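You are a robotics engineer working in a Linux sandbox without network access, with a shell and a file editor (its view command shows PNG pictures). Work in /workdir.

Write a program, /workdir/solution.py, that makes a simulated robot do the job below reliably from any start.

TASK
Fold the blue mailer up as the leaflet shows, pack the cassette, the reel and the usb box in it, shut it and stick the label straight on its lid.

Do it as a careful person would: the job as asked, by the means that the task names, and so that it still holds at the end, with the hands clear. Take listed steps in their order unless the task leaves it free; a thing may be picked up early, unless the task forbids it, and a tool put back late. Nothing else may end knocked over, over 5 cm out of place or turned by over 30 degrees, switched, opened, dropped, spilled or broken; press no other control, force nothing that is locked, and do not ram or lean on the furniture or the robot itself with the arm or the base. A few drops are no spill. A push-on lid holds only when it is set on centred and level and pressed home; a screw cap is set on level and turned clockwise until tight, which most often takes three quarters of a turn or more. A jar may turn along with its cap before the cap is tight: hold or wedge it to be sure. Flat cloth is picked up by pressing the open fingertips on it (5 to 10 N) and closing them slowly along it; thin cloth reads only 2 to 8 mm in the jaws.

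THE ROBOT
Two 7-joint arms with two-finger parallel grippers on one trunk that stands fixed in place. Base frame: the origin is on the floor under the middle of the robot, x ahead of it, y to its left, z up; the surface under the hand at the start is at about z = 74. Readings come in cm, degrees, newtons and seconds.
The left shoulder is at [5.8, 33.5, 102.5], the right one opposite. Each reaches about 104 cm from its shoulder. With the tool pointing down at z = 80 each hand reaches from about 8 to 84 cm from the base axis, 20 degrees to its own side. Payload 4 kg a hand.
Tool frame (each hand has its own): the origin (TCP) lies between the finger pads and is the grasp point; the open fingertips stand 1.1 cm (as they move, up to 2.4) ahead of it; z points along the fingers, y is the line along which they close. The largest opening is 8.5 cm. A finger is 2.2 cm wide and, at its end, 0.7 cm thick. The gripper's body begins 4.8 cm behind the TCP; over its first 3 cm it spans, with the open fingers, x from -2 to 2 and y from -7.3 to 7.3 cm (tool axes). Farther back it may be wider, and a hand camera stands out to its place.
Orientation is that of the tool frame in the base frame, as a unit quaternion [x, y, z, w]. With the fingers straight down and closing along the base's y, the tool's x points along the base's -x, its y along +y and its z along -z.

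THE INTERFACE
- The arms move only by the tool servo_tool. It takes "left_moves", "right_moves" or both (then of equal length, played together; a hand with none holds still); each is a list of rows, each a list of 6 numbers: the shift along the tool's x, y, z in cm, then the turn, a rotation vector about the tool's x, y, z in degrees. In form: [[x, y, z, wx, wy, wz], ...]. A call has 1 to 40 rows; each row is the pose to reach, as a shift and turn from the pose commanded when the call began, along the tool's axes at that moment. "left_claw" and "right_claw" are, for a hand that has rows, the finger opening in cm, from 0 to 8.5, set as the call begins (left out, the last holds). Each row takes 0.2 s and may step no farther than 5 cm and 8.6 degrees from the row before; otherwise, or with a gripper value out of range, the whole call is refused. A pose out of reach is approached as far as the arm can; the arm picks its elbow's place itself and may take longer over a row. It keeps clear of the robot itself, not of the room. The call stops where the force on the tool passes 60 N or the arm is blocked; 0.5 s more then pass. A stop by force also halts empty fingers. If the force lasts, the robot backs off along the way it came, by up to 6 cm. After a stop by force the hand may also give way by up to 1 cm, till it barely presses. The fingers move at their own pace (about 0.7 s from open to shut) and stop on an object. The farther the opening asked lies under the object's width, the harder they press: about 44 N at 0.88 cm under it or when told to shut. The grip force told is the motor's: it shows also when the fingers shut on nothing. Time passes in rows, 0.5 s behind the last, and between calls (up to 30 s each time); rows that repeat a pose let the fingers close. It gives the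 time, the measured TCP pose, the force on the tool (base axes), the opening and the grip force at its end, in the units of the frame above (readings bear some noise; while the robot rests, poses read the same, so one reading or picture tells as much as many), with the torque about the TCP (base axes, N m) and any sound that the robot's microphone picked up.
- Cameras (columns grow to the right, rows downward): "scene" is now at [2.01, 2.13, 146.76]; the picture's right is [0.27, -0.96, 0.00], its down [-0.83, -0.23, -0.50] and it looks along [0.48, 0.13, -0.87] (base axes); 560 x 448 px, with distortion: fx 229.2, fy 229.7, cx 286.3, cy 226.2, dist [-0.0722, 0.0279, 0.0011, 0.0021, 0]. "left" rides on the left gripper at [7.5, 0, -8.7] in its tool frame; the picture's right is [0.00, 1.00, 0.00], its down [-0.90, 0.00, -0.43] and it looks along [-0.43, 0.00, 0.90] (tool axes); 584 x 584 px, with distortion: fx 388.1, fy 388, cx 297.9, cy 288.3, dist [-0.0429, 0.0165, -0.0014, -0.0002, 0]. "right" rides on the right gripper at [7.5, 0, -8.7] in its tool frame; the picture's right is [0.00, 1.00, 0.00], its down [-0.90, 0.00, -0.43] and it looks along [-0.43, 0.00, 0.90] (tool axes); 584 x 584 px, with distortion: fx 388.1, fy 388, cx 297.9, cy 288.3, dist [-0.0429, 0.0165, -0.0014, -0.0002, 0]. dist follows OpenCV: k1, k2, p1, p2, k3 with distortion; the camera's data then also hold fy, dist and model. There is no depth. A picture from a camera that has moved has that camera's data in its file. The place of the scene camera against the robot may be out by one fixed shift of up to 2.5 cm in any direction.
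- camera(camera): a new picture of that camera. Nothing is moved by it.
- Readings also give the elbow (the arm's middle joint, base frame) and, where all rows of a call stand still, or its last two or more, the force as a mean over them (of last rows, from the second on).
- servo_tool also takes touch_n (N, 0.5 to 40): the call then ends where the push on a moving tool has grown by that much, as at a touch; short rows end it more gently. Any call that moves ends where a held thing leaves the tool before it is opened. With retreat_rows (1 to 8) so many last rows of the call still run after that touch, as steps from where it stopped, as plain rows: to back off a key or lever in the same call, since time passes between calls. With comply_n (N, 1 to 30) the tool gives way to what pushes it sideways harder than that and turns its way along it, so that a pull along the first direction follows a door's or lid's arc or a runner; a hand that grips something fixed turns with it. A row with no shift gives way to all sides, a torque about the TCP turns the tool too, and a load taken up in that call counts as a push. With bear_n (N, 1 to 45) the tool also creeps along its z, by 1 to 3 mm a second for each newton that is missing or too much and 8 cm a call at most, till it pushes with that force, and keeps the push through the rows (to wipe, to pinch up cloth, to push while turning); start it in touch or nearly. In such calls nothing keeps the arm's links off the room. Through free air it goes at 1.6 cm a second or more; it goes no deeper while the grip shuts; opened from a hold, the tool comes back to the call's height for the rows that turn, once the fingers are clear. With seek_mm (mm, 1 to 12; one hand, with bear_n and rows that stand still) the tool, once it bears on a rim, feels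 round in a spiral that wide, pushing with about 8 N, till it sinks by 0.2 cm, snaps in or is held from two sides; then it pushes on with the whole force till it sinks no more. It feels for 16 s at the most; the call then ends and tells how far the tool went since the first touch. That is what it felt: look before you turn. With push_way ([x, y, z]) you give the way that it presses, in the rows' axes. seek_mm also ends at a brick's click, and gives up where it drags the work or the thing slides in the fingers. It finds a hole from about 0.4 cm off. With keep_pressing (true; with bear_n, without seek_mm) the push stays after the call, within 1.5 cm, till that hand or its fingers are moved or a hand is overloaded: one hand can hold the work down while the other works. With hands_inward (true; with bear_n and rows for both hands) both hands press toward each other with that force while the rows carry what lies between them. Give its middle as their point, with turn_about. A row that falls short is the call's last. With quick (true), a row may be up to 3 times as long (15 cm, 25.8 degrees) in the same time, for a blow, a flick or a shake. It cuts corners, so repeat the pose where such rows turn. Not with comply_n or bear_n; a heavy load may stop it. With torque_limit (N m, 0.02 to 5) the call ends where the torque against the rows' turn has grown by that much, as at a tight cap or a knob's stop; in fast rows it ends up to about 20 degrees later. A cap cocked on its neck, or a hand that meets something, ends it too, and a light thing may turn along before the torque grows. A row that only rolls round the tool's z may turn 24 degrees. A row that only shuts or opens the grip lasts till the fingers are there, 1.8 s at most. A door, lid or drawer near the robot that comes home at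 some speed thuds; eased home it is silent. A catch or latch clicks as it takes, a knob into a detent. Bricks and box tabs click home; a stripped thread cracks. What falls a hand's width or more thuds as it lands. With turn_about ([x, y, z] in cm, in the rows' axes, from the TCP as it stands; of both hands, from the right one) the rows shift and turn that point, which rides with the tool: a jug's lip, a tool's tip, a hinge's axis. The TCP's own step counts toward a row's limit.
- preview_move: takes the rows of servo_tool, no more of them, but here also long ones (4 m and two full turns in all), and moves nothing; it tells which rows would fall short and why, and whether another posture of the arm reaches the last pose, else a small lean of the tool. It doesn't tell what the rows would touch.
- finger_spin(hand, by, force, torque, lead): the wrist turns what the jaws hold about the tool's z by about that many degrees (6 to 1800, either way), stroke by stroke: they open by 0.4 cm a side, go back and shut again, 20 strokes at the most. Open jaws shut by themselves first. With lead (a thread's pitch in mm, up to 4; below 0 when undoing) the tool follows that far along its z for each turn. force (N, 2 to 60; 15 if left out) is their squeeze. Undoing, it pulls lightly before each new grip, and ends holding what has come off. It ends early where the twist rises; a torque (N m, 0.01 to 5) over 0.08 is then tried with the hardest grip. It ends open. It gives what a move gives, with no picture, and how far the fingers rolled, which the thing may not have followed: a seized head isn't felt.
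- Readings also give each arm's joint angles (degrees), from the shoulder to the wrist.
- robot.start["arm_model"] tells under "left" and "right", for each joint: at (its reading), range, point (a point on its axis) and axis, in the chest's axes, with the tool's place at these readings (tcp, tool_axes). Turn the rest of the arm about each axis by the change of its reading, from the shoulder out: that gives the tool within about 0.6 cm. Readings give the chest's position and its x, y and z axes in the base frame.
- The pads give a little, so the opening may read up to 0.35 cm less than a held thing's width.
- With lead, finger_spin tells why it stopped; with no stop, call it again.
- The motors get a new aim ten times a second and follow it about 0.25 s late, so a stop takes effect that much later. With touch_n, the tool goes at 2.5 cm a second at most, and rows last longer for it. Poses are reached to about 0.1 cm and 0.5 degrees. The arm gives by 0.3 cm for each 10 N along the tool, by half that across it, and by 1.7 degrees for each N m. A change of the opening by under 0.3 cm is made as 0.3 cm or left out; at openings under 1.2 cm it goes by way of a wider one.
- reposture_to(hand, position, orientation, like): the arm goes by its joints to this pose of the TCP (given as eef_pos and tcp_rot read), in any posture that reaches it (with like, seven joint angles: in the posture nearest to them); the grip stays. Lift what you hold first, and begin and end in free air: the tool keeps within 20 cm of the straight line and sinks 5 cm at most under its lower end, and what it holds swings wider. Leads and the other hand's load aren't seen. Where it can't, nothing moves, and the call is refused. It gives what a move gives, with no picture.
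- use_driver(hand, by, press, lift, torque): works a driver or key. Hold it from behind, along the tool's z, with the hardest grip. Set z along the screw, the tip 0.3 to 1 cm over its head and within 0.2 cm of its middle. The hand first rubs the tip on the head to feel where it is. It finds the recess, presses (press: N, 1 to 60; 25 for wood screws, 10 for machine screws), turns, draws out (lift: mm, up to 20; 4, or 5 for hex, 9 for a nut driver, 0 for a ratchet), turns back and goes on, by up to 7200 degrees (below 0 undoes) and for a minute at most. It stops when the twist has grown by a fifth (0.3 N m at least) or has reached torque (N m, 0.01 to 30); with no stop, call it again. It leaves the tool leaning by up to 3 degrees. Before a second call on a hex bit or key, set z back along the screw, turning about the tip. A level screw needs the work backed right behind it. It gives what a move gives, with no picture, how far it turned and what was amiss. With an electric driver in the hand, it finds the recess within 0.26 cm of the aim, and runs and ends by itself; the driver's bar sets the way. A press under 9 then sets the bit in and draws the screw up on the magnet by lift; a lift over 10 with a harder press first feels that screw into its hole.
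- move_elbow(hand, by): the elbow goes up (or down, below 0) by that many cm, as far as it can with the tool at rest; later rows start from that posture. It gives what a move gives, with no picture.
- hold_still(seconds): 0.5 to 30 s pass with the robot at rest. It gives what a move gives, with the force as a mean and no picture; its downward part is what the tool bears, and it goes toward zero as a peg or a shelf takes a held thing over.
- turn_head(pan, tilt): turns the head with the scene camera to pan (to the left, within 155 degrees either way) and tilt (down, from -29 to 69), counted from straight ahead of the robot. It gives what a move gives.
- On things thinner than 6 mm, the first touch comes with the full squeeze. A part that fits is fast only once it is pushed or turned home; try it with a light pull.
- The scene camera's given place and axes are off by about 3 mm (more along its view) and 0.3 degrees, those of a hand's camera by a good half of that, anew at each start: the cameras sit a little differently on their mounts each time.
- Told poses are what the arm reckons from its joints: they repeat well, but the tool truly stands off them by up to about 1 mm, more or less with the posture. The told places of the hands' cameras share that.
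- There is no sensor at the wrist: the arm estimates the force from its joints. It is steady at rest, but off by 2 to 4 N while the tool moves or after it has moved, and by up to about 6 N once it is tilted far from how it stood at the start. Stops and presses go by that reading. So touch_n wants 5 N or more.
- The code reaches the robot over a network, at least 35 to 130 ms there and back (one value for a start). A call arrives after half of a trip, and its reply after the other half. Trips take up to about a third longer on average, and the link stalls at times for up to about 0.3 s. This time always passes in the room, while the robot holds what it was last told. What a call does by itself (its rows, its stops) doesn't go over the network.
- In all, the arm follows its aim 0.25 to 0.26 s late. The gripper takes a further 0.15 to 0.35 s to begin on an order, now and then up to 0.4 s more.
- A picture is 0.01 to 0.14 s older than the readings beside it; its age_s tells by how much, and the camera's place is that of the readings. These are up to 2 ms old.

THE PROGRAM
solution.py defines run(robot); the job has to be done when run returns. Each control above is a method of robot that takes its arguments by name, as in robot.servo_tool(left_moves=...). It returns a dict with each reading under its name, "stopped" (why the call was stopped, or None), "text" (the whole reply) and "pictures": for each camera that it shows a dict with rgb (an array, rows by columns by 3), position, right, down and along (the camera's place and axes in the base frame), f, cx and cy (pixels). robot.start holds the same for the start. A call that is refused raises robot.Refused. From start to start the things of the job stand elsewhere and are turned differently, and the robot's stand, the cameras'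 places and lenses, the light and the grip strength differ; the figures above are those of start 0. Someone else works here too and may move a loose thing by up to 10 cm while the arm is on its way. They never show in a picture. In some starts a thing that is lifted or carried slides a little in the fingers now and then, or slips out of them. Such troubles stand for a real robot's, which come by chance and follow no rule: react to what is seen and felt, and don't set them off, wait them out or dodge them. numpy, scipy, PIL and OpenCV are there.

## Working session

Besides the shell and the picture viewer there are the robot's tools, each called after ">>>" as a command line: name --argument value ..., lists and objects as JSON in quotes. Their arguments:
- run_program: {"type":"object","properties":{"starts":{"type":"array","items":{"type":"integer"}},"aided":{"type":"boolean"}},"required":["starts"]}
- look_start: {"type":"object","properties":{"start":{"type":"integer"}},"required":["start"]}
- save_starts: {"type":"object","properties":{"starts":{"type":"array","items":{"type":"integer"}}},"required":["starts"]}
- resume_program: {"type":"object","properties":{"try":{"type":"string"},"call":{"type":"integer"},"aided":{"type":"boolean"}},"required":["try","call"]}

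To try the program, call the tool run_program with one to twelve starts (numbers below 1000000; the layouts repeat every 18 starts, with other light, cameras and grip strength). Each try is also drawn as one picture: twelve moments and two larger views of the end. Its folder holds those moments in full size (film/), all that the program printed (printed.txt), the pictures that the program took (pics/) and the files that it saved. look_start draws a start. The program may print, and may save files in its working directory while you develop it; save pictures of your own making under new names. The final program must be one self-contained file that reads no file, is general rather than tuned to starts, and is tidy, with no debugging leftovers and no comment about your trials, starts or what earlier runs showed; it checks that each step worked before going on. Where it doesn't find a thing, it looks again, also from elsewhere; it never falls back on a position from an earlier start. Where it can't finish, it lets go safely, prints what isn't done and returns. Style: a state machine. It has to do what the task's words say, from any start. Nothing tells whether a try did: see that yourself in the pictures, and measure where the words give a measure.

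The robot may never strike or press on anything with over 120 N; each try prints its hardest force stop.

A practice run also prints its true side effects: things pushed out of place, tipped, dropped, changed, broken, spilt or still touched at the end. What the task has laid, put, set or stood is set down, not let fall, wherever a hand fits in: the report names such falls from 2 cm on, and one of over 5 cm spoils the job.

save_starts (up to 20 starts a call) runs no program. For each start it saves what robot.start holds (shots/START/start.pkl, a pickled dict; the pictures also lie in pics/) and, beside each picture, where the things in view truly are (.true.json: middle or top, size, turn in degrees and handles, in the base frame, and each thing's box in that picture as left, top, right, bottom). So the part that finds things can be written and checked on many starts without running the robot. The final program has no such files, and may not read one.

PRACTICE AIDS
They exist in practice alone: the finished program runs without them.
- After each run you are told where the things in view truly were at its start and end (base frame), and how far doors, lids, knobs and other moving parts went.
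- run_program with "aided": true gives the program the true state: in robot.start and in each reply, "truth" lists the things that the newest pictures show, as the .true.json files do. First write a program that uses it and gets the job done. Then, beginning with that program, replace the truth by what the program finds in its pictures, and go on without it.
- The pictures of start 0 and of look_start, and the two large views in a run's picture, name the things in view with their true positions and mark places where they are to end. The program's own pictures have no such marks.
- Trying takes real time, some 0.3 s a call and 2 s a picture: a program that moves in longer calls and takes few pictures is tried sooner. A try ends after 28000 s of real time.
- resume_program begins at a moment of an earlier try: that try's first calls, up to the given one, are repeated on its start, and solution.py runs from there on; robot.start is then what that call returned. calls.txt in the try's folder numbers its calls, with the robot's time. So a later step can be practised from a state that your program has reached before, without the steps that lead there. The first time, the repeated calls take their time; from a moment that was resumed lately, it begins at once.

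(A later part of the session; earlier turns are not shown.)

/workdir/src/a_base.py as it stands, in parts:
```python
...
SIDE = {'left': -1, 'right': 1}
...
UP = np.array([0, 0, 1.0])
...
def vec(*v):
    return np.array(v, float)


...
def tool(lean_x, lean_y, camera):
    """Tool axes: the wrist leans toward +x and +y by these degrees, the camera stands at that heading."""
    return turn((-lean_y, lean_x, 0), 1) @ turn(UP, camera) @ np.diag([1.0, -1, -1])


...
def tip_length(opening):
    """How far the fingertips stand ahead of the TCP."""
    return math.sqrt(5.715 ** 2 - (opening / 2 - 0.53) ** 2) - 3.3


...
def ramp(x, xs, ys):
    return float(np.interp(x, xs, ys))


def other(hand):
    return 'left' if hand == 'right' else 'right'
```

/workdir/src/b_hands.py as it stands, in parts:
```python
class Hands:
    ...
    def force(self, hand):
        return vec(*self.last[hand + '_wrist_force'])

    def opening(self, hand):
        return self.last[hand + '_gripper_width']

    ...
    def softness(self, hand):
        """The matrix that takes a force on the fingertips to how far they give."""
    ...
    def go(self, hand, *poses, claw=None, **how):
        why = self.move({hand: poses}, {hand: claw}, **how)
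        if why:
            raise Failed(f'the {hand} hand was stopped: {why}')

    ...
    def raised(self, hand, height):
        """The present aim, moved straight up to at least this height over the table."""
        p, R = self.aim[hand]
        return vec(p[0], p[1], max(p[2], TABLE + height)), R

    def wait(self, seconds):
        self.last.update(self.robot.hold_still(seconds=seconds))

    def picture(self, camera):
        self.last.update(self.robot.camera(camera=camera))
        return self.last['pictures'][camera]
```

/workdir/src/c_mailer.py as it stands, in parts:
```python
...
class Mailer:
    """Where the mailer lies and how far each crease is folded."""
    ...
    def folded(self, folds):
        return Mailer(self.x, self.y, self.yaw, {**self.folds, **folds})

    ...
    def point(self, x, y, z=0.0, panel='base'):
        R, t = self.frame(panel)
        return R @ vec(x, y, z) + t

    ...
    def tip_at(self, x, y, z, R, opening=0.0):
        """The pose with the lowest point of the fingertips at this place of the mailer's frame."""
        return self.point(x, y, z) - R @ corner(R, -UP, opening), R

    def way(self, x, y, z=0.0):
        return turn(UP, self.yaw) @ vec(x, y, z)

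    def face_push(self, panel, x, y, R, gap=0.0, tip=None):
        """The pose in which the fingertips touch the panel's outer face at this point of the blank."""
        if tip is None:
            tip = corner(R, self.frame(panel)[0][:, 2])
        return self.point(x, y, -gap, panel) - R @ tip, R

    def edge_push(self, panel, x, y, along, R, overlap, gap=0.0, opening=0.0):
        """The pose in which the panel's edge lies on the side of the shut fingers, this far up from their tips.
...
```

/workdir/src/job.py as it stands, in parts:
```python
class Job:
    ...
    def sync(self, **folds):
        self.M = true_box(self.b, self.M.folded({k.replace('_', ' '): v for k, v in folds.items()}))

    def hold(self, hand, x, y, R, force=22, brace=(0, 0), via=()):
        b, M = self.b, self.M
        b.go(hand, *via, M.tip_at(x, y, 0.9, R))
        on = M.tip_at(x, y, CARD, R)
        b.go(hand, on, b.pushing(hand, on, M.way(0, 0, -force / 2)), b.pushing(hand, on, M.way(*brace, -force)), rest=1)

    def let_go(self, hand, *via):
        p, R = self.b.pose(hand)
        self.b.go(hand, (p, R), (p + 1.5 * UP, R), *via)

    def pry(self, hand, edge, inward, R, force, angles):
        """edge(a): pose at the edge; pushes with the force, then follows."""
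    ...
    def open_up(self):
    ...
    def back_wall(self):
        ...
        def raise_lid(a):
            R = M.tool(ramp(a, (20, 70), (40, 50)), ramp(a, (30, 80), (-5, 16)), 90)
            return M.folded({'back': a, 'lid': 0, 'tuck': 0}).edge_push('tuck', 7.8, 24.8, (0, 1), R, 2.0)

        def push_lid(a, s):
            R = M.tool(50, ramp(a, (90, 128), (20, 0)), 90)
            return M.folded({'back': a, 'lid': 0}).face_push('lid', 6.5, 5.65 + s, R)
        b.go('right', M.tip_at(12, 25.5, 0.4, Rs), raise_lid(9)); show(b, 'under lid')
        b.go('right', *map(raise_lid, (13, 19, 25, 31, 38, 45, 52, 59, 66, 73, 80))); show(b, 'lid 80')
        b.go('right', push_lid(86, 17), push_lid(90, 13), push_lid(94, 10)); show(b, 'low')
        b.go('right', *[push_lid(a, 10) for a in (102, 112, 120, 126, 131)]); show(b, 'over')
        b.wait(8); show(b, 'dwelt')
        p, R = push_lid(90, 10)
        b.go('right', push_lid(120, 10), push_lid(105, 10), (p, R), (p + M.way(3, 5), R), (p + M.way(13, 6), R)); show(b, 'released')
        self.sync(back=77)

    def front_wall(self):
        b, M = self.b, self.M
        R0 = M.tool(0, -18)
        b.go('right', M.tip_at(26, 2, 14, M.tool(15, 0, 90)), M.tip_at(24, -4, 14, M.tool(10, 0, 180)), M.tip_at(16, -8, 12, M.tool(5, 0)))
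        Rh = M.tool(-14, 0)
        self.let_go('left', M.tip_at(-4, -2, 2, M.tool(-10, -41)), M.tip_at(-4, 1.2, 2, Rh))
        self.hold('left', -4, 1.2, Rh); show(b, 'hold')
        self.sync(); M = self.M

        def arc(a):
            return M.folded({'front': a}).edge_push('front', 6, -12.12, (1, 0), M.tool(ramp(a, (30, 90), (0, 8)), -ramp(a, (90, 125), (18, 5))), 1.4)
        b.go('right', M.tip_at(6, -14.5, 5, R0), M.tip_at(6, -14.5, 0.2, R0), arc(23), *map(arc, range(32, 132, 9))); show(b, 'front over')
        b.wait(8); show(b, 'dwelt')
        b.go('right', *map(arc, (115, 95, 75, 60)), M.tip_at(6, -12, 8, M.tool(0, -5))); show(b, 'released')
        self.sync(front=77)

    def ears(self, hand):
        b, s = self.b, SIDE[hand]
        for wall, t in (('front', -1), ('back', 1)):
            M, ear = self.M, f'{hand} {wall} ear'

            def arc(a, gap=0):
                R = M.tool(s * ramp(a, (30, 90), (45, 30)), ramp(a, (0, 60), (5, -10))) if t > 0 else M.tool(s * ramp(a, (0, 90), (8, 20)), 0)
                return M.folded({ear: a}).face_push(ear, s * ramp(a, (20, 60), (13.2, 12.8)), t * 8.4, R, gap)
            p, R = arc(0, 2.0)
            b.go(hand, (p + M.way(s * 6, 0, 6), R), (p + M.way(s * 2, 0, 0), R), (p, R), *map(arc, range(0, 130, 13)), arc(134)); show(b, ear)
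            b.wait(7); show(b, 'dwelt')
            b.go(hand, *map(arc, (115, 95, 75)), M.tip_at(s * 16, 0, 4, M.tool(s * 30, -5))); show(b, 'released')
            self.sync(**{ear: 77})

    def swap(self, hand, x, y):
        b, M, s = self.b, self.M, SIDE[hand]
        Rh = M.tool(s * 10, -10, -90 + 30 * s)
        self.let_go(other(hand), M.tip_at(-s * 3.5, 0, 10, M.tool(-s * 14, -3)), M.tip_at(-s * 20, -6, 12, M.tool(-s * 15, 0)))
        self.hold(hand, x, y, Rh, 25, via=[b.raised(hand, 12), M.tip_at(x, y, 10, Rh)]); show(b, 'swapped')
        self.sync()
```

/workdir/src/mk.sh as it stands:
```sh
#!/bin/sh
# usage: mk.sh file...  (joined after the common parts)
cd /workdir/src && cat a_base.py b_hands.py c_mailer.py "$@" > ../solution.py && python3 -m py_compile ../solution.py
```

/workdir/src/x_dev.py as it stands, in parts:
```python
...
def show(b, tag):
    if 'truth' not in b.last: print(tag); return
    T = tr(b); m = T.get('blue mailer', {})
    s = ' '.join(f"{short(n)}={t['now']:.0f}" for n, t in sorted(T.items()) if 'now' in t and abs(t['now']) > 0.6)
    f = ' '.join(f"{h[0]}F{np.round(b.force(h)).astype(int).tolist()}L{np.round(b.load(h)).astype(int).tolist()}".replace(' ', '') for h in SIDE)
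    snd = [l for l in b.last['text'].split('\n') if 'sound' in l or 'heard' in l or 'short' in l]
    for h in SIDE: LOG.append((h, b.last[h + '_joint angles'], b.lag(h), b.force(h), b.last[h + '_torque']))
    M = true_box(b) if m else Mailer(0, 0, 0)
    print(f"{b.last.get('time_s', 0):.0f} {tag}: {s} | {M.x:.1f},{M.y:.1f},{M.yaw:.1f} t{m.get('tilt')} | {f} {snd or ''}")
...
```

```bash
cd /workdir/src; sed -n 18,32p ../runs/020_start6/calls.txt; cat > e12.py <<'E'
def resync(b):
    """After a resume: find the commanded pose of a pressing hand."""
    for h in SIDE:
        F = b.force(h)
        if np.linalg.norm(F) > 9:
            b.aim[h] = b.aim[h][0] - b.softness(h) @ F, b.aim[h][1]


def run(robot):
    t0 = time.time()
    j = Job(robot); b = j.b; resync(b)
    M = Mailer(45.3, 0.5, -87, {'back': 71})
    def arc(a):
        return M.folded({'front': a}).edge_push('front', 6, -12.12, (1, 0), M.tool(ramp(a, (30, 90), (0, 8)), -ramp(a, (90, 125), (18, 5))), 1.4)
    show(b, 'start')
    for top, dwell in ((131, 0), (131, 4), (131, 15), (131, 30), (131, 60), (140, 10), (150, 10)):
        b.go('right', arc(90), arc(110), arc(top)); show(b, f'over {top}')
        left = dwell
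        while left > 0:
            b.wait(min(left, 30)); left -= 30
        show(b, f'dwelt {dwell}')
        b.go('right', *map(arc, (115, 95, 75, 60)), rest=2); show(b, 'released')
    for k in range(3):
        b.wait(20); show(b, 'rest')
    print('real', time.time() - t0)
E
./mk.sh x_dev.py job.py e12.py
```

```text
18 36.6 s servo_tool
19 37.8 s servo_tool
20 39.5 s servo_tool
21 48.0 s hold_still
22 50.6 s servo_tool
23 56.7 s servo_tool
24 58.3 s servo_tool
25 60.8 s servo_tool
26 61.6 s servo_tool
27 62.9 s servo_tool
28 67.6 s servo_tool
29 76.1 s hold_still
30 78.5 s servo_tool
31 78.6 s camera
32 82.8 s servo_tool
```

>>> resume_program --try "020_start6" --call 28 --aided true

```text
start 6: the program ran to its end; ended at 287 s after 24 calls; force stops 0; side effects: tm mailer is still touched; picture: runs/022_start6/film.png
truly, at the start (base frame, cm): blue mailer middle [45.4, 0.3, 74.1], turned -85.0 degrees; cassette middle [76.5, -14.7, 74.8], turned -70.0 degrees; blue mailer inside top [45.8, 0.3, 74.3], turned -85.0 degrees; reel middle [45.3, -29.3, 74.8], turned -78.0 degrees; usb box middle [64.8, -19.9, 74.8], turned 152.0 degrees; label middle [50.0, 43.0, 81.5], turned -73.0 degrees; blue mailer left back ear middle [53.0, 12.6, 74.1], turned to 0.0 degrees (shut 90.0, open 0.0); blue mailer left outer wall middle [44.2, 12.9, 74.1], turned to -0.0 degrees (shut 90.0, open 0.0); blue mailer left wall top middle [43.8, 16.4, 74.1], turned to 0.0 degrees (shut 90.0, open 0.0); blue mailer left lid wing middle [61.9, 12.6, 74.1], turned to 0.0 degrees (shut 90.0, open 0.0); blue mailer left inner wall middle [43.5, 19.9, 74.1], turned to 0.0 degrees (shut 90.0, open 0.0); blue mailer back wall middle [54.2, 1.2, 74.1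], turned to -0.0 degrees (shut 90.0, open 0.0); blue mailer right inner wall middle [47.2, -19.3, 74.1], turned to 0.0 degrees (shut 90.0, open 0.0); blue mailer lid middle [62.9, 2.0, 74.1], turned to -0.0 degrees (shut 90.0, open 0.0); blue mailer right wall top middle [46.9, -15.8, 74.1], turned to 0.0 degrees (shut 90.0, open 0.0); blue mailer left front ear middle [35.5, 10.9, 74.1], turned to -0.0 degrees (shut 90.0, open 0.0)
truly, at the end (base frame, cm): blue mailer middle [45.5, 0.6, 74.1], turned -85.0 degrees; cassette middle [76.5, -14.7, 74.8], turned -70.0 degrees; blue mailer inside top [45.9, 0.7, 74.3], turned -85.0 degrees; reel middle [45.3, -29.3, 74.8], turned -78.0 degrees; usb box middle [64.8, -19.9, 74.8], turned 152.0 degrees; label middle [50.0, 43.0, 81.5], turned -73.0 degrees; blue mailer back wall middle [52.2, 1.2, 77.2], turned to 70.0 degrees (shut 90.0, open 0.0); blue mailer right front ear middle [40.2, -11.3, 77.2], turned to -6.9 degrees (shut 90.0, open 0.0); blue mailer front wall middle [39.6, 0.2, 77.4], turned to 85.4 degrees (shut 90.0, open 0.0); blue mailer left outer wall middle [44.5, 13.2, 74.2], turned to 0.0 degrees (shut 90.0, open 0.0); blue mailer left back ear middle [51.2, 12.6, 77.1], turned to 0.0 degrees (shut 90.0, open 0.0); blue mailer left front ear middle [38.4, 11.6, 77.2], turned to -6.9 degrees (shut 90.0, open 0.0); blue mailer left wall top middle [44.2, 16.8, 74.2], turned to 0.0 degrees (shut 90.0, open 0.0); blue mailer lid middle [55.1, 1.4, 85.5], turned to 0.9 degrees (shut 90.0, open 0.0); blue mailer right outer wall middle [46.5, -11.9, 74.2], turned to 0.2 degrees (shut 90.0, open 0.0); blue mailer left lid wing middle [54.3, 12.0, 85.5], turned to 0.1 degrees (shut 90.0, open 0.0)
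truly, parts that move: blue mailer left back ear turns from 90 (shut) to 0 (open) degrees: 0 at the start, 0 to 0 on the way, 0 at the end; blue mailer left outer wall turns from 90 (shut) to 0 (open) degrees: -0 at the start, -0 to 2 on the way, 0 at the end; blue mailer left wall top turns from 90 (shut) to 0 (open) degrees: 0 at the start, 0 to 0 on the way, 0 at the end; blue mailer left lid wing turns from 90 (shut) to 0 (open) degrees: 0 at the start, 0 to 0.1 on the way, 0.1 at the end; blue mailer left inner wall turns from 90 (shut) to 0 (open) degrees: 0 at the start, 0 to 0 on the way, -0 at the end; blue mailer back wall turns from 90 (shut) to 0 (open) degrees: -0 at the start, -0 to 128.1 on the way, 70 at the end; blue mailer right inner wall turns from 90 (shut) to 0 (open) degrees: 0 at the start, 0 to 0 on the way, -0 at the end; blue mailer lid turns from 90 (shut) to 0 (open) degrees: -0 at the start, -0.6 to 9.9 on the way, 0.9 at the end
,0,14]L[4,0,14] rF[-4,0,2]L[0,0,0] 
70 over 131: back=71 front=130 | 45.3,0.5,-86.7 t0 | lF[4,0,15]L[4,0,14] rF[-1,-1,4]L[0,0,1] 
70 dwelt 0: back=71 front=130 | 45.3,0.5,-86.7 t0 | lF[4,0,15]L[4,0,14] rF[-1,-1,4]L[0,0,1] 
72 released: back=71 front=66 lid=1 | 45.3,0.5,-86.6 t0 | lF[4,0,15]L[4,0,14] rF[1,0,0]L[2,1,-1] 
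73 over 131: back=71 front=130 | 45.3,0.5,-86.7 t0 | lF[4,0,16]L[4,0,14] rF[-2,0,1]L[0,0,2] 
78 dwelt 4: back=71 front=130 | 45.3,0.5,-86.7 t0 | lF[4,0,15]L[4,0,14] rF[-1,-1,1]L[1,1,0] 
80 released: back=71 front=75 lid=1 | 45.3,0.5,-86.6 t0 | lF[4,0,15]L[4,0,14] rF[0,2,1]L[3,2,-1] 
81 over 131: back=71 front=130 | 45.3,0.5,-86.7 t0 | lF[4,-1,13]L[4,0,14] rF[0,-1,3]L[1,1,1] 
96 dwelt 15: back=71 front=130 | 45.4,0.5,-86.6 t0 | lF[3,0,15]L[3,0,15] rF[0,-1,3]L[1,1,0] 
98 released: back=71 front=77 lid=1 | 45.3,0.5,-86.6 t0 | lF[4,0,15]L[3,0,15] rF[-1,1,2]L[3,1,-1] 
100 over 131: back=71 front=130 | 45.4,0.5,-86.6 t0 | lF[4,0,15]L[3,0,15] rF[-1,-1,4]L[0,2,1] 
130 dwelt 30: back=71 front=130 | 45.4,0.5,-86.6 t0 | lF[3,0,15]L[3,0,15] rF[-2,1,4]L[1,2,0] 
132 released: back=71 front=77 lid=1 | 45.3,0.5,-86.6 t0 | lF[3,0,15]L[3,0,15] rF[-1,1,2]L[2,2,-2] 
134 over 131: back=71 front=130 | 45.4,0.5,-86.6 t0 | lF[3,1,16]L[3,0,15] rF[-3,-2,1]L[1,1,1] 
195 dwelt 60: back=70 front=131 | 45.3,0.5,-86.4 t0 | lF[3,1,15]L[2,1,15] rF[-3,-1,1]L[2,1,0] 
197 released: back=70 front=78 lid=1 | 45.3,0.5,-86.4 t0 | lF[3,0,15]L[2,1,15] rF[1,2,1]L[2,2,-1] 
198 over 140: back=70 front=137 LFE=-3 RFE=-3 | 45.3,0.6,-86.3 t0 | lF[3,1,15]L[2,1,15] rF[-5,-3,4]L[-3,-2,2] 
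209 dwelt 10: back=70 front=138 LFE=-5 RFE=-5 | 45.3,0.6,-86.4 t0 | lF[3,1,15]L[2,1,15] rF[-4,-3,3]L[-2,-1,1] 
211 released: back=70 front=82 LFE=-1 lid=1 RFE=-1 | 45.3,0.6,-86.3 t0 | lF[3,1,15]L[2,1,15] rF[2,-1,3]L[2,2,-1] 
212 over 150: back=70 front=141 LFE=-11 RFE=-11 | 45.5,0.6,-85.7 t0 | lF[3,2,14]L[3,2,15] rF[-8,-5,10]L[-7,-4,10] 
223 dwelt 10: back=70 front=144 LFE=-19 RFE=-19 | 45.5,0.6,-85.5 t0 | lF[3,2,15]L[3,2,15] rF[-6,-4,8]L[-4,-3,7] 
225 released: back=70 front=85 LFE=-7 lid=1 RFE=-7 | 45.5,0.6,-85.4 t0 | lF[3,2,15]L[3,2,15] rF[-1,2,2]L[3,2,-2] 
246 rest: back=70 front=85 LFE=-7 lid=1 RFE=-7 | 45.5,0.6,-85.4 t0 | lF[3,2,15]L[3,2,15] rF[-1,2,2]L[3,2,-2] 
266 rest: back=70 front=85 LFE=-7 lid=1 RFE=-7 | 45.5,0.6,-85.4 t0 | lF[3,2,15]L[3,2,15] rF[-1,2,2]L[3,2,-2] 
287 rest: back=70 front=85 LFE=-7 lid=1 RFE=-7 | 45.5,0.6,-85.4 t0 | lF[2,2,15]L[2,2,15] rF[-1,2,2]L[3,2,-2] 
real 371.6455330848694
```

```bash
cd /workdir
cd src; python3 - <<'E'
s=open('job.py').read()
a=s.index("        def push_lid(a, s):"); z=s.index("    def front_wall")
s=s[:a]+'''        def push_lid(a, s):
            R = M.tool(ramp(a, (112, 140), (50, 15)), ramp(a, (90, 120, 140), (20, 8, 12)), 90)
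            state = M.folded({'back': a, 'lid': -max(0, a - 128) * 1.5})
            return state.face_push('back', ramp(a, (112, 140), (6.5, 3.5)), 5.65 + s, R)
        b.go('right', M.tip_at(12, 25.5, 0.4, Rs), raise_lid(9)); show(b, 'under lid')
        b.go('right', *map(raise_lid, (13, 19, 25, 31, 38, 45, 52, 59, 66, 73, 80))); show(b, 'lid 80')
        b.go('right', push_lid(86, 17), push_lid(90, 13), push_lid(94, 10)); show(b, 'low')
        b.go('right', push_lid(102, 9), push_lid(110, 7), push_lid(116, 5.6), *[push_lid(a, 5.4) for a in (124, 132)]); show(b, 'over 132')
        b.go('right', *[push_lid(a, 5.4) for a in (140, 146, 152)]); show(b, 'over')
        b.wait(8); show(b, 'dwelt')
        p, R = push_lid(80, 8)
        b.go('right', push_lid(135, 5.4), push_lid(120, 5.4), push_lid(105, 6), push_lid(92, 7), (p, R), (p + M.way(3, 5, 2), R), (p + M.way(13, 6, 4), R)); show(b, 'released')
        self.sync(back=85, lid=-8)

'''+s[z:]
s=s.replace("*map(arc, range(32, 132, 9)))","*map(arc, range(32, 153, 10)))").replace("*map(arc, (115, 95, 75, 60))","*map(arc, (135, 115, 95, 75, 60))").replace("self.sync(front=77)","self.sync(front=85)")
s=s.replace("Rh = M.tool(-14, 0)\n","Rh = M.tool(-14, -3)\n")
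s=s.replace("*map(arc, range(0, 130, 13)), arc(134))","*map(arc, range(0, 145, 13)))").replace("*map(arc, (115, 95, 75))","*map(arc, (125, 105, 85, 70))").replace("self.sync(**{ear: 77})","self.sync(**{ear: 84})").replace("b.wait(7)","b.wait(5)")
a=s.index("    def swap")
s=s[:a]+'''    def swap(self, hand):
        b, M, s = self.b, self.M, SIDE[hand]
        Rh = M.tool(s * 10, -4, 90 - 90 * s)
        self.let_go(other(hand), M.tip_at(-s * 3.5, 0, 10, M.tool(-s * 10, -3)), M.tip_at(-s * 20, -6, 12, M.tool(-s * 15, 0)))
        self.hold(hand, s * 3.8, -0.4, Rh, 22, via=[b.raised(hand, 12), M.tip_at(s * 20, -10, 12, M.tool(s * 10, 0)), M.tip_at(s * 20, -10, 12, Rh), M.tip_at(s * 3.8, -1, 10, Rh)]); show(b, 'swapped')
        self.sync()

    def side_lift(self, hand):
        b, M, s = self.b, self.M, SIDE[hand]
        outer, top, inner = (f'{hand} {n}' for n in ('outer', 'top', 'inner'))
        state = lambda a, g: M.folded({outer: a, top: g / 2, inner: g / 2})
        R = M.tool(0, 0, 90 + 90 * s)
        b.go(hand, M.tip_at(s * 25, 0, 9, M.tool(0, 0)), M.tip_at(s * 25, 0, 3, R))
        edge = lambda g: state(0, g).edge_push(inner, s * 22.7, 0, (0, s), R, 0.05)
        self.pry(hand, edge, M.way(-s, 0), R, 11, (5, 12, 20, 28, 36, 44, 52)); show(b, 'lifted')
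        b.go(hand, M.tip_at(s * 25, 0, 6, R)); show(b, 'free')
        self.sync(**{top: 0, inner: 18}); M = self.M
        R = M.tool(s * 35, 0)
        up = lambda a, overlap=2.0: M.folded({outer: a, top: a / 6, inner: 18 + min(a / 2, 15)}).edge_push(inner, s * 22.7, 0, (0, s), M.tool(s * ramp(a, (10, 60), (35, 50)), 0), overlap)
        b.go(hand, M.tip_at(s * 25, 0, 5, R), M.tip_at(s * 24, 0, 0.25, R), up(0, 1.4)); show(b, 'under')
        b.go(hand, up(4, 1.5), up(9, 1.7), *map(up, (16, 24, 32))); show(b, 'up 32')
        b.go(hand, *map(up, (40, 48, 56, 64, 72)), rest=5); show(b, 'up 72')
        b.go(hand, up(55), up(38), M.tip_at(s * 22, 0, 7, M.tool(s * 55, 0))); show(b, 'free')
        self.sync(**{outer: 37, top: 3, inner: 19})

    def side_roll(self, hand):
        b, M, s = self.b, self.M, SIDE[hand]
        outer, top, inner = (f'{hand} {n}' for n in ('outer', 'top', 'inner'))
        state = lambda a, g: M.folded({outer: a, top: g / 2, inner: g / 2})

        def push(a, g, gap=0):
            R = M.tool(s * 55, 0)
            y = np.sign(R[:, 1] @ M.way(-s, 0))
            return state(a, g).face_push(inner, s * 21.2, 0, R, gap, tip=vec(0, y * (3.6 + ramp(a + g, (120, 145), (0.7, 0))), tip_length(7.2)))

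        def pinch(g, h):
            S = state(90, g)
            o, i = S.point(s * (9.32 + h), 0, 0, outer), S.point(s * 21.2, 0, 0, inner)
            d = i - o
            R = M.tool(s * math.degrees(math.atan2(max(d[2], 0), d @ M.way(-s, 0))), 0)
            w = abs(d @ R[:, 1])
            y = np.sign(R[:, 1] @ M.way(s, 0))
            return S.face_push(outer, s * (9.32 + h), 0, R, tip=vec(0, y * w / 2, tip_length(w))), w
        p, R = push(37, 22, 2)
        b.go(hand, (p + M.way(s * 2, 0, 2), R), claw=7.2, rest=3)
        b.go(hand, (p, R), push(37, 22), push(48, 30), push(60, 40)); show(b, 'push 60')
        b.go(hand, push(74, 48), push(87, 55)); show(b, 'push 87')
        for g, h in ((65, 4.2), (80, 4.2), (95, 4.2), (110, 4.2), (125, 4.0), (140, 3.0), (155, 2.3), (168, 1.9)):
            pose, w = pinch(g, h)
            b.go(hand, pose, claw=w, rest=1); show(b, f'g {g} w {w:.1f} {b.opening(hand)}')
        b.picture('scene'); b.picture(hand)
        pose, _ = pinch(180, 1.9)
        for w in (1.3, 0.9, 0.5):
            b.go(hand, pose, claw=w, rest=4); show(b, f'w {w} {b.opening(hand)} {b.last[hand + "_grip_force"]}')
        print(b.last['text'])
        p, R = b.aim[hand]
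        b.go(hand, (p, R), claw=3, rest=4); show(b, 'open')
        b.go(hand, (p + 9 * UP, R)); show(b, 'away')
        b.picture('scene'); b.picture(hand)
        self.sync(**{outer: 90, top: 90, inner: 90})

'''
open('job.py','w').write(s)
s=open('x_dev.py').read()
s+='''def resync(b):
    for h in SIDE:
        F = b.force(h)
        if np.linalg.norm(F) > 9:
            b.aim[h] = b.aim[h][0] - b.softness(h) @ F, b.aim[h][1]
'''
s=s.replace("if 'sound' in l or 'heard' in l or 'short' in l]","if 'sound' in l or 'heard' in l or 'short' in l or 'click' in l]")
open('x_dev.py','w').write(s)
E
cat > e13.py <<'E'

def run(robot):
    t0 = time.time()
    j = Job(robot); b = j.b
    j.open_up()
    j.back_wall()
    j.front_wall()
    j.ears('right')
    j.swap('right')
    j.ears('left')
    j.side_lift('left')
    j.side_roll('left')
    print('real', time.time() - t0)
E
./mk.sh x_dev.py job.py e13.py; cd /tmp; python3 /workdir/src/fake.py 45.4 0.3 -87 2>&1 | cut -c1-420
```

```text
10 hold back: 
12 pry: 
13 pry: 
15 pry: 
18 lift: 
21 under: l:pole/ 0.2[-3.5,-14.0,4.6]
25 hold base: 
27 front 50: 
29 front free: h:pad-/link- 0.3[-3.4,-2.5,7.8], l:near/ 0.7, l:pole/ -0.1[-3.5,-15.0,3.6]
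34 hold front: h:pad-/link- 0.3[-3.4,-2.5,7.8], l:front/link+ 0.6, l:near/ 0.5
36 under lid: l:front/link+ 0.6
39 lid 80: l:front/link+ 0.6, r:tuck/link- 0.4
40 low: l:front/link+ 0.6, r:lid/link- 0.5, r:right wing/link+ 0.3[5.9,6.9,13.3]
42 over 132: l:front/link+ 0.6, r:lid/link+ 0.6, r:right wing/link+ 0.5
43 over: l:front/link+ 0.6
51 dwelt: 
55 released: l:front/link+ 0.6, r:lid/link- 0.5, r:right wing/link+ 0.3, r:right wing/link- -0.1[6.3,8.2,7.7]
67 hold: l:front/link+ 0.6, l:left wing/box 0.6, l:lid/box 0.6, l:near/ 0.5
72 front over: h:link-/link+ 0.5, l:front/link- -0.1[-3.6,1.4,-0.6], l:left front ear/link+ 0.4, l:left wing/box 0.6, l:lid/box 0.6
80 dwelt: 
82 released: l:front/link- 0.2[-3.6,1.4,-0.6], l:left wing/box 0.6, l:lid/box 0.6
86 right front ear: l:left wing/box 0.6, l:lid/box 0.6, r:right front ear/link+ 0.4
91 dwelt: 
93 released: l:left wing/box 0.6, l:lid/box 0.6
97 right back ear: l:left wing/box 0.6, l:lid/box 0.6, r:right front ear/link+ 0.2[8.0,1.4,2.7], r:right front ear/link- 0.2[7.2,1.8,2.6]
102 dwelt: 
104 released: l:left wing/box 0.6, l:lid/box 0.6, r:right front ear/link+ 0.4, r:right front ear/link- 0.0[7.5,1.7,2.6]
120 swapped: l:left wing/box 0.6, l:lid/box 0.6, r:front/link+ -0.1[2.9,-0.4,-0.7]
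124 left front ear: l:left front ear/link- 0.4, r:front/link+ -0.1[2.9,-0.4,-0.7]
129 dwelt: 
131 released: r:front/link+ -0.1[2.9,-0.4,-0.7]
135 left back ear: l:left front ear/link+ 0.2[-7.2,1.8,2.6], l:left front ear/link- 0.2[-8.0,1.4,2.7], r:front/link+ -0.1[2.9,-0.4,-0.7]
140 dwelt: 
142 released: l:left front ear/link+ 0.0[-7.5,1.7,2.6], l:left front ear/link- 0.4, r:front/link+ -0.1[2.9,-0.4,-0.7]
148 pry: r:front/link+ -0.1[2.9,-0.4,-0.7]
149 pry: r:front/link+ -0.1[2.9,-0.4,-0.7]
151 pry: r:front/link+ -0.1[2.9,-0.4,-0.7]
153 lifted: r:front/link+ -0.1[2.9,-0.4,-0.7]
154 free: r:front/link+ -0.1[2.9,-0.4,-0.7]
159 under: r:front/link+ -0.1[2.9,-0.4,-0.7]
160 up 32: r:front/link+ -0.1[2.9,-0.4,-0.7]
163 up 72: r:front/link+ -0.1[2.9,-0.4,-0.7]
164 free: r:front/link+ -0.1[2.9,-0.4,-0.7]
167 push 60: r:front/link+ -0.1[2.9,-0.4,-0.7]
168 push 87: r:front/link+ -0.1[2.9,-0.4,-0.7]
169 g 65 w 6.9 6.86454572710034: r:front/link+ -0.1[2.9,-0.4,-0.7]
170 g 80 w 6.4 6.419345415035496: r:front/link+ -0.1[2.9,-0.4,-0.7]
172 g 95 w 5.9 5.896515429141394: r:front/link+ -0.1[2.9,-0.4,-0.7]
173 g 110 w 5.3 5.310562222101628: r:front/link+ -0.1[2.9,-0.4,-0.7]
174 g 125 w 4.7 4.686831635445519: h:link-/box 0.0[-7.1,-0.0,4.0], r:front/link+ -0.1[2.9,-0.4,-0.7]
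175 g 140 w 3.9 3.9226578189627603: h:link-/box 0.3, l:left outer/link+ 0.7, r:front/link+ -0.1[2.9,-0.4,-0.7]
176 g 155 w 2.9 2.930673680465969: h:link-/box 0.7, l:left back ear/link+ 0.6, l:left front ear/link+ 0.6, l:left outer/link+ 0.7, l:left top/link+ 0.8, r:front/link+ -0.1[2.9,-0.4,-0.7]
177 g 168 w 1.9 1.943578672674618: l:left back ear/link+ 0.6, l:left front ear/link+ 0.6, l:left outer/link+ 0.7, r:front/link+ -0.1[2.9,-0.4,-0.7]
179 w 1.3 1.3 0: l:left back ear/link+ 0.5, l:left front ear/link+ 0.5, l:left inner/link- 0.7, l:left outer/link+ 0.7, r:front/link+ -0.1[2.9,-0.4,-0.7]
180 w 0.9 0.9 0: l:left back ear/link+ 0.3, l:left front ear/link+ 0.3, l:left inner/link- 0.5, l:left outer/link+ 0.5, l:left top/link- 0.7, r:front/link+ -0.1[2.9,-0.4,-0.7]
182 w 0.5 0.5 0: l:left back ear/link+ 0.2[-9.0,0.0,2.1], l:left front ear/link+ 0.2[-9.0,0.0,2.1], l:left inner/link- 0.3[-9.0,0.0,2.1], l:left outer/link+ 0.3[-9.0,0.0,2.1], l:left top/link- 0.5, r:front/link+ -0.1[2.9,-0.4,-0.7]

183 open: r:front/link+ -0.1[2.9,-0.4,-0.7]
185 away: r:front/link+ -0.1[2.9,-0.4,-0.7]
real 18.170215368270874
185 end: 
```

```bash
cd /workdir/src; python3 - <<'E'
s=open('job.py').read()
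s=s.replace("Rh = M.tool(-14, -3)\n","Rh = M.tool(-14, 0)\n").replace("M.tip_at(-4, 1.2, 2, Rh))","M.tip_at(-4, 1.7, 2, Rh))").replace("self.hold('left', -4, 1.2, Rh)","self.hold('left', -4, 1.7, Rh)")
s=s.replace("*map(arc, range(0, 145, 13)))","*map(arc, range(0, 131, 13)), arc(137))").replace("self.sync(**{ear: 84})","self.sync(**{ear: 79})")
s=s.replace("M.tool(s * 10, -4, 90 - 90 * s)","M.tool(s * 10, 0, 90 - 90 * s)").replace("s * 3.8, -0.4, Rh","s * 4.0, 0, Rh").replace("M.tip_at(s * 3.8, -1, 10, Rh)","M.tip_at(s * 4, 0, 10, Rh)")
s=s.replace("p, R = push_lid(80, 8)","p, R = push_lid(80, 9)")
open('job.py','w').write(s)
E
./mk.sh x_dev.py job.py e13.py; cd /tmp; python3 /workdir/src/fake.py 45.4 0.3 -87 2>&1 | cut -c1-420 | grep -e ' -[0-9]'
```

```text
29 front free: h:pad-/link- 0.3[-3.4,-2.5,7.8], l:near/ 0.7, l:pole/ -0.1[-3.5,-15.0,3.6]
55 released: l:front/link+ 0.6, r:lid/link- 0.5, r:right wing/link+ 0.3, r:right wing/link- -0.1[6.3,8.4,8.7]
67 hold: l:front/link+ 0.6, l:left wing/box 0.1[-3.6,1.4,-0.7], l:lid/box -0.0[-3.6,1.4,-0.7], l:near/ 0.5
72 front over: l:front/link- -0.1[-3.6,1.4,-0.7], l:left front ear/link+ 0.7, l:left wing/box 0.1[-3.6,1.4,-0.7], l:lid/box -0.0[-3.6,1.4,-0.7]
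82 released: l:front/link+ 0.4, l:left wing/box 0.1[-3.6,1.4,-0.7], l:lid/box -0.0[-3.6,1.4,-0.7]
86 right front ear: l:left wing/box 0.1[-3.6,1.4,-0.7], l:lid/box -0.0[-3.6,1.4,-0.7], r:right front ear/link+ 0.5
93 released: l:left wing/box 0.1[-3.6,1.4,-0.7], l:lid/box -0.0[-3.6,1.4,-0.7]
98 right back ear: l:left wing/box 0.1[-3.6,1.4,-0.7], l:lid/box -0.0[-3.6,1.4,-0.7], r:right front ear/link+ 0.2[8.8,1.1,2.7], r:right front ear/link- -0.0[8.0,1.4,2.7]
104 released: l:left wing/box 0.1[-3.6,1.4,-0.7], l:lid/box -0.0[-3.6,1.4,-0.7], r:right front ear/link+ 0.2[8.7,1.1,2.7], r:right front ear/link- 0.2[7.5,1.7,2.6]
120 swapped: l:left wing/box 0.1[-3.6,1.4,-0.7], l:lid/box -0.0[-3.6,1.4,-0.7], r:back/link- 0.5, r:front/link+ -0.0[3.1,-0.4,-0.7], r:lid/link- 0.2[2.9,0.0,0.5]
124 left front ear: l:left front ear/link- 0.5, r:back/link- 0.5, r:front/link+ -0.0[3.1,-0.4,-0.7], r:lid/link- 0.3
131 released: r:back/link- 0.5, r:front/link+ -0.0[3.1,-0.4,-0.7], r:lid/link- 0.3
135 left back ear: l:left front ear/link+ -0.0[-8.0,1.4,2.7], l:left front ear/link- 0.2[-8.8,1.1,2.7], r:back/link- 0.5, r:front/link+ -0.0[3.1,-0.4,-0.7], r:lid/link- 0.3
142 released: l:left front ear/link+ 0.2[-7.5,1.7,2.6], l:left front ear/link- 0.2[-8.7,1.1,2.7], r:back/link- 0.5, r:front/link+ -0.0[3.1,-0.4,-0.7], r:lid/link- 0.3
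148 pry: r:back/link- 0.5, r:front/link+ -0.0[3.1,-0.4,-0.7], r:lid/link- 0.3
150 pry: r:back/link- 0.5, r:front/link+ -0.0[3.1,-0.4,-0.7], r:lid/link- 0.3
151 pry: r:back/link- 0.5, r:front/link+ -0.0[3.1,-0.4,-0.7], r:lid/link- 0.3
154 lifted: r:back/link- 0.5, r:front/link+ -0.0[3.1,-0.4,-0.7], r:lid/link- 0.3
155 free: r:back/link- 0.5, r:front/link+ -0.0[3.1,-0.4,-0.7], r:lid/link- 0.3
159 under: r:back/link- 0.5, r:front/link+ -0.0[3.1,-0.4,-0.7], r:lid/link- 0.3
160 up 32: r:back/link- 0.5, r:front/link+ -0.0[3.1,-0.4,-0.7], r:lid/link- 0.3
163 up 72: r:back/link- 0.5, r:front/link+ -0.0[3.1,-0.4,-0.7], r:lid/link- 0.3
164 free: r:back/link- 0.5, r:front/link+ -0.0[3.1,-0.4,-0.7], r:lid/link- 0.3
167 push 60: r:back/link- 0.5, r:front/link+ -0.0[3.1,-0.4,-0.7], r:lid/link- 0.3
168 push 87: r:back/link- 0.5, r:front/link+ -0.0[3.1,-0.4,-0.7], r:lid/link- 0.3
169 g 65 w 6.9 6.86454572710034: r:back/link- 0.5, r:front/link+ -0.0[3.1,-0.4,-0.7], r:lid/link- 0.3
171 g 80 w 6.4 6.419345415035496: r:back/link- 0.5, r:front/link+ -0.0[3.1,-0.4,-0.7], r:lid/link- 0.3
172 g 95 w 5.9 5.896515429141394: r:back/link- 0.5, r:front/link+ -0.0[3.1,-0.4,-0.7], r:lid/link- 0.3
173 g 110 w 5.3 5.310562222101628: r:back/link- 0.5, r:front/link+ -0.0[3.1,-0.4,-0.7], r:lid/link- 0.3
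174 g 125 w 4.7 4.686831635445519: h:link-/box 0.2[-7.1,-0.0,4.0], r:back/link- 0.5, r:front/link+ -0.0[3.1,-0.4,-0.7], r:lid/link- 0.3
175 g 140 w 3.9 3.9226578189627603: h:link-/box 0.5, l:left outer/link+ 0.7, r:back/link- 0.5, r:front/link+ -0.0[3.1,-0.4,-0.7], r:lid/link- 0.3
176 g 155 w 2.9 2.930673680465969: l:left back ear/link+ 0.3, l:left front ear/link+ 0.3, l:left outer/link+ 0.7, l:left top/link+ 0.8, r:back/link- 0.5, r:front/link+ -0.0[3.1,-0.4,-0.7], r:lid/link- 0.3
177 g 168 w 1.9 1.943578672674618: l:left back ear/link+ 0.2[-8.5,0.0,2.1], l:left front ear/link+ 0.2[-8.5,0.0,2.1], l:left outer/link+ 0.7, r:back/link- 0.5, r:front/link+ -0.0[3.1,-0.4,-0.7], r:lid/link- 0.3
179 w 1.3 1.3 0: l:left back ear/link+ 0.2[-9.0,0.0,2.1], l:left front ear/link+ 0.2[-9.0,0.0,2.1], l:left inner/link- 0.7, l:left outer/link+ 0.7, r:back/link- 0.5, r:front/link+ -0.0[3.1,-0.4,-0.7], r:lid/link- 0.3
180 w 0.9 0.9 0: l:left back ear/link+ -0.0[-9.0,0.0,2.1], l:left front ear/link+ -0.0[-9.0,0.0,2.1], l:left inner/link- 0.5, l:left outer/link+ 0.5, l:left top/link- 0.7, r:back/link- 0.5, r:front/link+ -0.0[3.1,-0.4,-0.7], r:lid/link- 0.3
182 w 0.5 0.5 0: l:left back ear/link+ -0.1[-9.0,0.0,2.1], l:left front ear/link+ -0.1[-9.0,0.0,2.1], l:left inner/link- 0.3[-9.0,0.0,2.1], l:left outer/link+ 0.3[-9.0,0.0,2.1], l:left top/link- 0.5, r:back/link- 0.5, r:front/link+ -0.0[3.1,-0.4,-0.7], r:lid/link- 0.3
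184 open: r:back/link- 0.5, r:front/link+ -0.0[3.1,-0.4,-0.7], r:lid/link- 0.3
185 away: r:back/link- 0.5, r:front/link+ -0.0[3.1,-0.4,-0.7], r:lid/link- 0.3
```

>>> resume_program --try "020_start6" --call 0 --aided true

```text
refused: call: 1 to 64 in that try
```

>>> run_program --starts '[6]' --aided true

```text
start 6: the program ran to its end; ended at 190 s after 76 calls; force stops 0; side effects: tm mailer is still touched; picture: runs/023_start6/film.png
truly, at the start (base frame, cm): blue mailer middle [45.4, 0.3, 74.1], turned -85.0 degrees; cassette middle [76.5, -14.7, 74.8], turned -70.0 degrees; blue mailer inside top [45.8, 0.3, 74.3], turned -85.0 degrees; reel middle [45.3, -29.3, 74.8], turned -78.0 degrees; usb box middle [64.8, -19.9, 74.8], turned 152.0 degrees; label middle [50.0, 43.0, 81.5], turned -73.0 degrees; blue mailer left back ear middle [53.0, 12.6, 74.1], turned to 0.0 degrees (shut 90.0, open 0.0); blue mailer left outer wall middle [44.2, 12.9, 74.1], turned to -0.0 degrees (shut 90.0, open 0.0); blue mailer left wall top middle [43.8, 16.4, 74.1], turned to 0.0 degrees (shut 90.0, open 0.0); blue mailer left lid wing middle [61.9, 12.6, 74.1], turned to 0.0 degrees (shut 90.0, open 0.0); blue mailer left inner wall middle [43.5, 19.9, 74.1], turned to 0.0 degrees (shut 90.0, open 0.0); blue mailer back wall middle [54.2, 1.2, 74.1], turned to -0.0 degrees (shut 90.0, open 0.0); blue mailer right inner wall middle [47.2, -19.3, 74.1], turned to 0.0 degrees (shut 90.0, open 0.0); blue mailer lid middle [62.9, 2.0, 74.1], turned to -0.0 degrees (shut 90.0, open 0.0); blue mailer right wall top middle [46.9, -15.8, 74.1], turned to 0.0 degrees (shut 90.0, open 0.0); blue mailer left front ear middle [35.5, 10.9, 74.1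], turned to -0.0 degrees (shut 90.0, open 0.0)
truly, at the end (base frame, cm): blue mailer middle [46.2, 0.3, 74.1], turned -85.0 degrees; blue mailer inside top [46.5, 0.4, 74.3], turned -85.0 degrees; reel middle [45.3, -29.3, 74.8], turned -78.0 degrees; usb box middle [64.8, -19.9, 74.8], turned 152.0 degrees; label middle [50.0, 43.0, 81.5], turned -73.0 degrees; blue mailer left inner wall middle [45.2, 11.3, 81.8], turned to 69.6 degrees (shut 90.0, open 0.0); blue mailer front wall middle [39.9, -0.2, 77.3], turned to 79.4 degrees (shut 90.0, open 0.0); blue mailer right front ear middle [43.1, -9.5, 77.7], turned to 76.7 degrees (shut 90.0, open 0.0); blue mailer back wall middle [52.5, 0.9, 77.3], turned to 76.8 degrees (shut 90.0, open 0.0); blue mailer right back ear middle [50.9, -8.9, 77.7], turned to 76.7 degrees (shut 90.0, open 0.0); blue mailer left lid wing middle [53.6, 11.6, 85.8], turned to 0.0 degrees (shut 90.0, open 0.0); blue mailer left wall top middle [45.0, 13.8, 79.5], turned to 22.8 degrees (shut 90.0, open 0.0); blue mailer right outer wall middle [47.2, -12.2, 74.2], turned to 0.0 degrees (shut 90.0, open 0.0); blue mailer left front ear middle [41.6, 9.5, 77.7], turned to 78.4 degrees (shut 90.0, open 0.0); blue mailer left back ear middle [49.3, 10.1, 77.7], turned to 77.9 degrees (shut 90.0, open 0.0); blue mailer left outer wall middle [45.2, 11.7, 76.7], turned to 51.0 degrees (shut 90.0, open 0.0)
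truly, parts that move: blue mailer left back ear turns from 90 (shut) to 0 (open) degrees: 0 at the start, -11.2 to 135.4 on the way, 77.9 at the end; blue mailer left outer wall turns from 90 (shut) to 0 (open) degrees: -0 at the start, -0 to 92.4 on the way, 51 at the end; blue mailer left wall top turns from 90 (shut) to 0 (open) degrees: 0 at the start, 0 to 45.9 on the way, 22.8 at the end; blue mailer left lid wing turns from 90 (shut) to 0 (open) degrees: 0 at the start, 0 to 0 on the way, 0 at the end; blue mailer left inner wall turns from 90 (shut) to 0 (open) degrees: 0 at the start, 0 to 119.2 on the way, 69.6 at the end; blue mailer back wall turns from 90 (shut) to 0 (open) degrees: -0 at the start, -0 to 140.4 on the way, 76.8 at the end; blue mailer right inner wall turns from 90 (shut) to 0 (open) degrees: 0 at the start, 0 to 0 on the way, -0 at the end; blue mailer lid turns from 90 (shut) to 0 (open) degrees: -0 at the start, -12.8 to 9.9 on the way, -0 at the end
=23 RBE=77 RFE=77 | 46.1,0.2,-85.3 t0 | lF[-1,0,2]L[1,-2,-1] rF[0,-2,22]L[0,-5,22] 
174 g 110 w 5.3 5.41: back=74 front=78 LBE=94 LFE=95 LI=87 LO=91 LT=22 RBE=77 RFE=77 | 46.1,0.2,-85.3 t0 | lF[0,2,6]L[2,-2,0] rF[0,-2,22]L[0,-5,22] 
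176 g 125 w 4.7 4.77: back=74 front=78 LBE=93 LFE=95 LI=104 LO=91 LT=20 RBE=77 RFE=77 | 46.1,0.2,-85.3 t0 | lF[0,2,3]L[1,-1,-1] rF[0,-2,22]L[0,-5,22] 
177 g 140 w 3.9 4.0: back=74 front=78 LBE=91 LFE=90 LI=118 LO=90 LT=20 RBE=77 RFE=77 | 46.1,0.2,-85.3 t0 | lF[-2,4,5]L[0,0,0] rF[0,-2,22]L[0,-5,22] 
179 g 155 w 2.9 3.36: back=74 front=78 LBE=89 LFE=90 LI=119 LO=90 LT=27 RBE=77 RFE=77 | 46.1,0.2,-85.3 t0 | lF[-2,2,10]L[-1,-2,7] rF[0,-2,22]L[0,-5,22] 
180 g 168 w 1.9 2.96: back=74 front=78 LBE=89 LFE=90 LI=118 LO=90 LT=34 RBE=77 RFE=77 | 46.1,0.2,-85.3 t0 | lF[-3,-1,16]L[-2,-5,14] rF[0,-2,22]L[0,-5,22] 
182 w 1.3 2.56 35.6: back=75 front=79 LBE=89 LFE=90 LI=118 LO=90 LT=39 RBE=77 RFE=77 | 46.1,0.2,-85.3 t0 | lF[0,-6,16]L[-1,-10,13] rF[1,-2,22]L[0,-5,22] 
184 w 0.9 2.37 35.5: back=75 front=79 LBE=90 LFE=90 LI=118 LO=90 LT=42 RBE=77 RFE=77 | 46.1,0.2,-85.3 t0 | lF[0,-5,16]L[-1,-8,12] rF[0,-1,21]L[0,-5,22] 
186 w 0.5 1.92 35.0: back=76 front=79 LBE=90 LFE=90 LI=119 LO=90 LT=46 RBE=77 RFE=77 | 46.1,0.2,-85.3 t0 | lF[-1,-3,15]L[-1,-5,11] rF[0,-2,22]L[0,-5,22] 
time_s: 186.1
left_eef_pos: [45.46, 8.73, 79.04]
left_tcp_rot: [-0.041, 0.999, -0.001, 0.001]
left_wrist_force: [-0.8, -3.1, 14.8]
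left_mean force: [-0.33, -3.94, 15.26]
left_torque: [0.49, 0.07, 0.05]
left_gripper_width: 1.92
left_grip_force: 35.0
left_joint angles: [52.4, 43.0, 32.3, 103.1, 147.9, -43.3, -7.8]
left_elbow: [24.08, 10.49, 132.99]
right_eef_pos: [46.39, -3.1, 76.78]
right_tcp_rot: [0.734, -0.674, -0.059, -0.063]
right_wrist_force: [0.5, -1.5, 21.5]
right_mean force: [0.59, -1.58, 21.53]
right_torque: [-0.54, 0.17, 0.01]
right_gripper_width: 0.0
right_grip_force: 33.3
right_joint angles: [30.9, 43.8, -0.3, 100.7, -16.3, 31.6, -102.7]
right_elbow: [31.31, -18.52, 132.79]
left joints allow a turn about the tool's z of: [200.0, -200.0]
chest position: [-0.05, -0.0, 102.47]
chest axes: [[1.0, 0.0, 0.0005], [0.0, 1.0, 0.0001], [-0.0005, -0.0001, 1.0]]
head pan, tilt: [5.9, 54.8]
188 open: back=77 front=79 LBE=89 LFE=89 LI=112 LO=89 LT=41 RBE=77 RFE=77 | 46.1,0.3,-85.3 t0 | lF[0,-2,5]L[-2,-9,16] rF[1,-2,22]L[0,-5,22] 
190 away: back=77 front=79 LBE=78 LFE=78 LI=70 LT=23 RBE=77 RFE=77 | 46.2,-0.7,-85.3 t0 | lF[0,1,0]L[0,-2,0] rF[1,-1,21]L[0,-4,22] 
real 382.5336558818817
```

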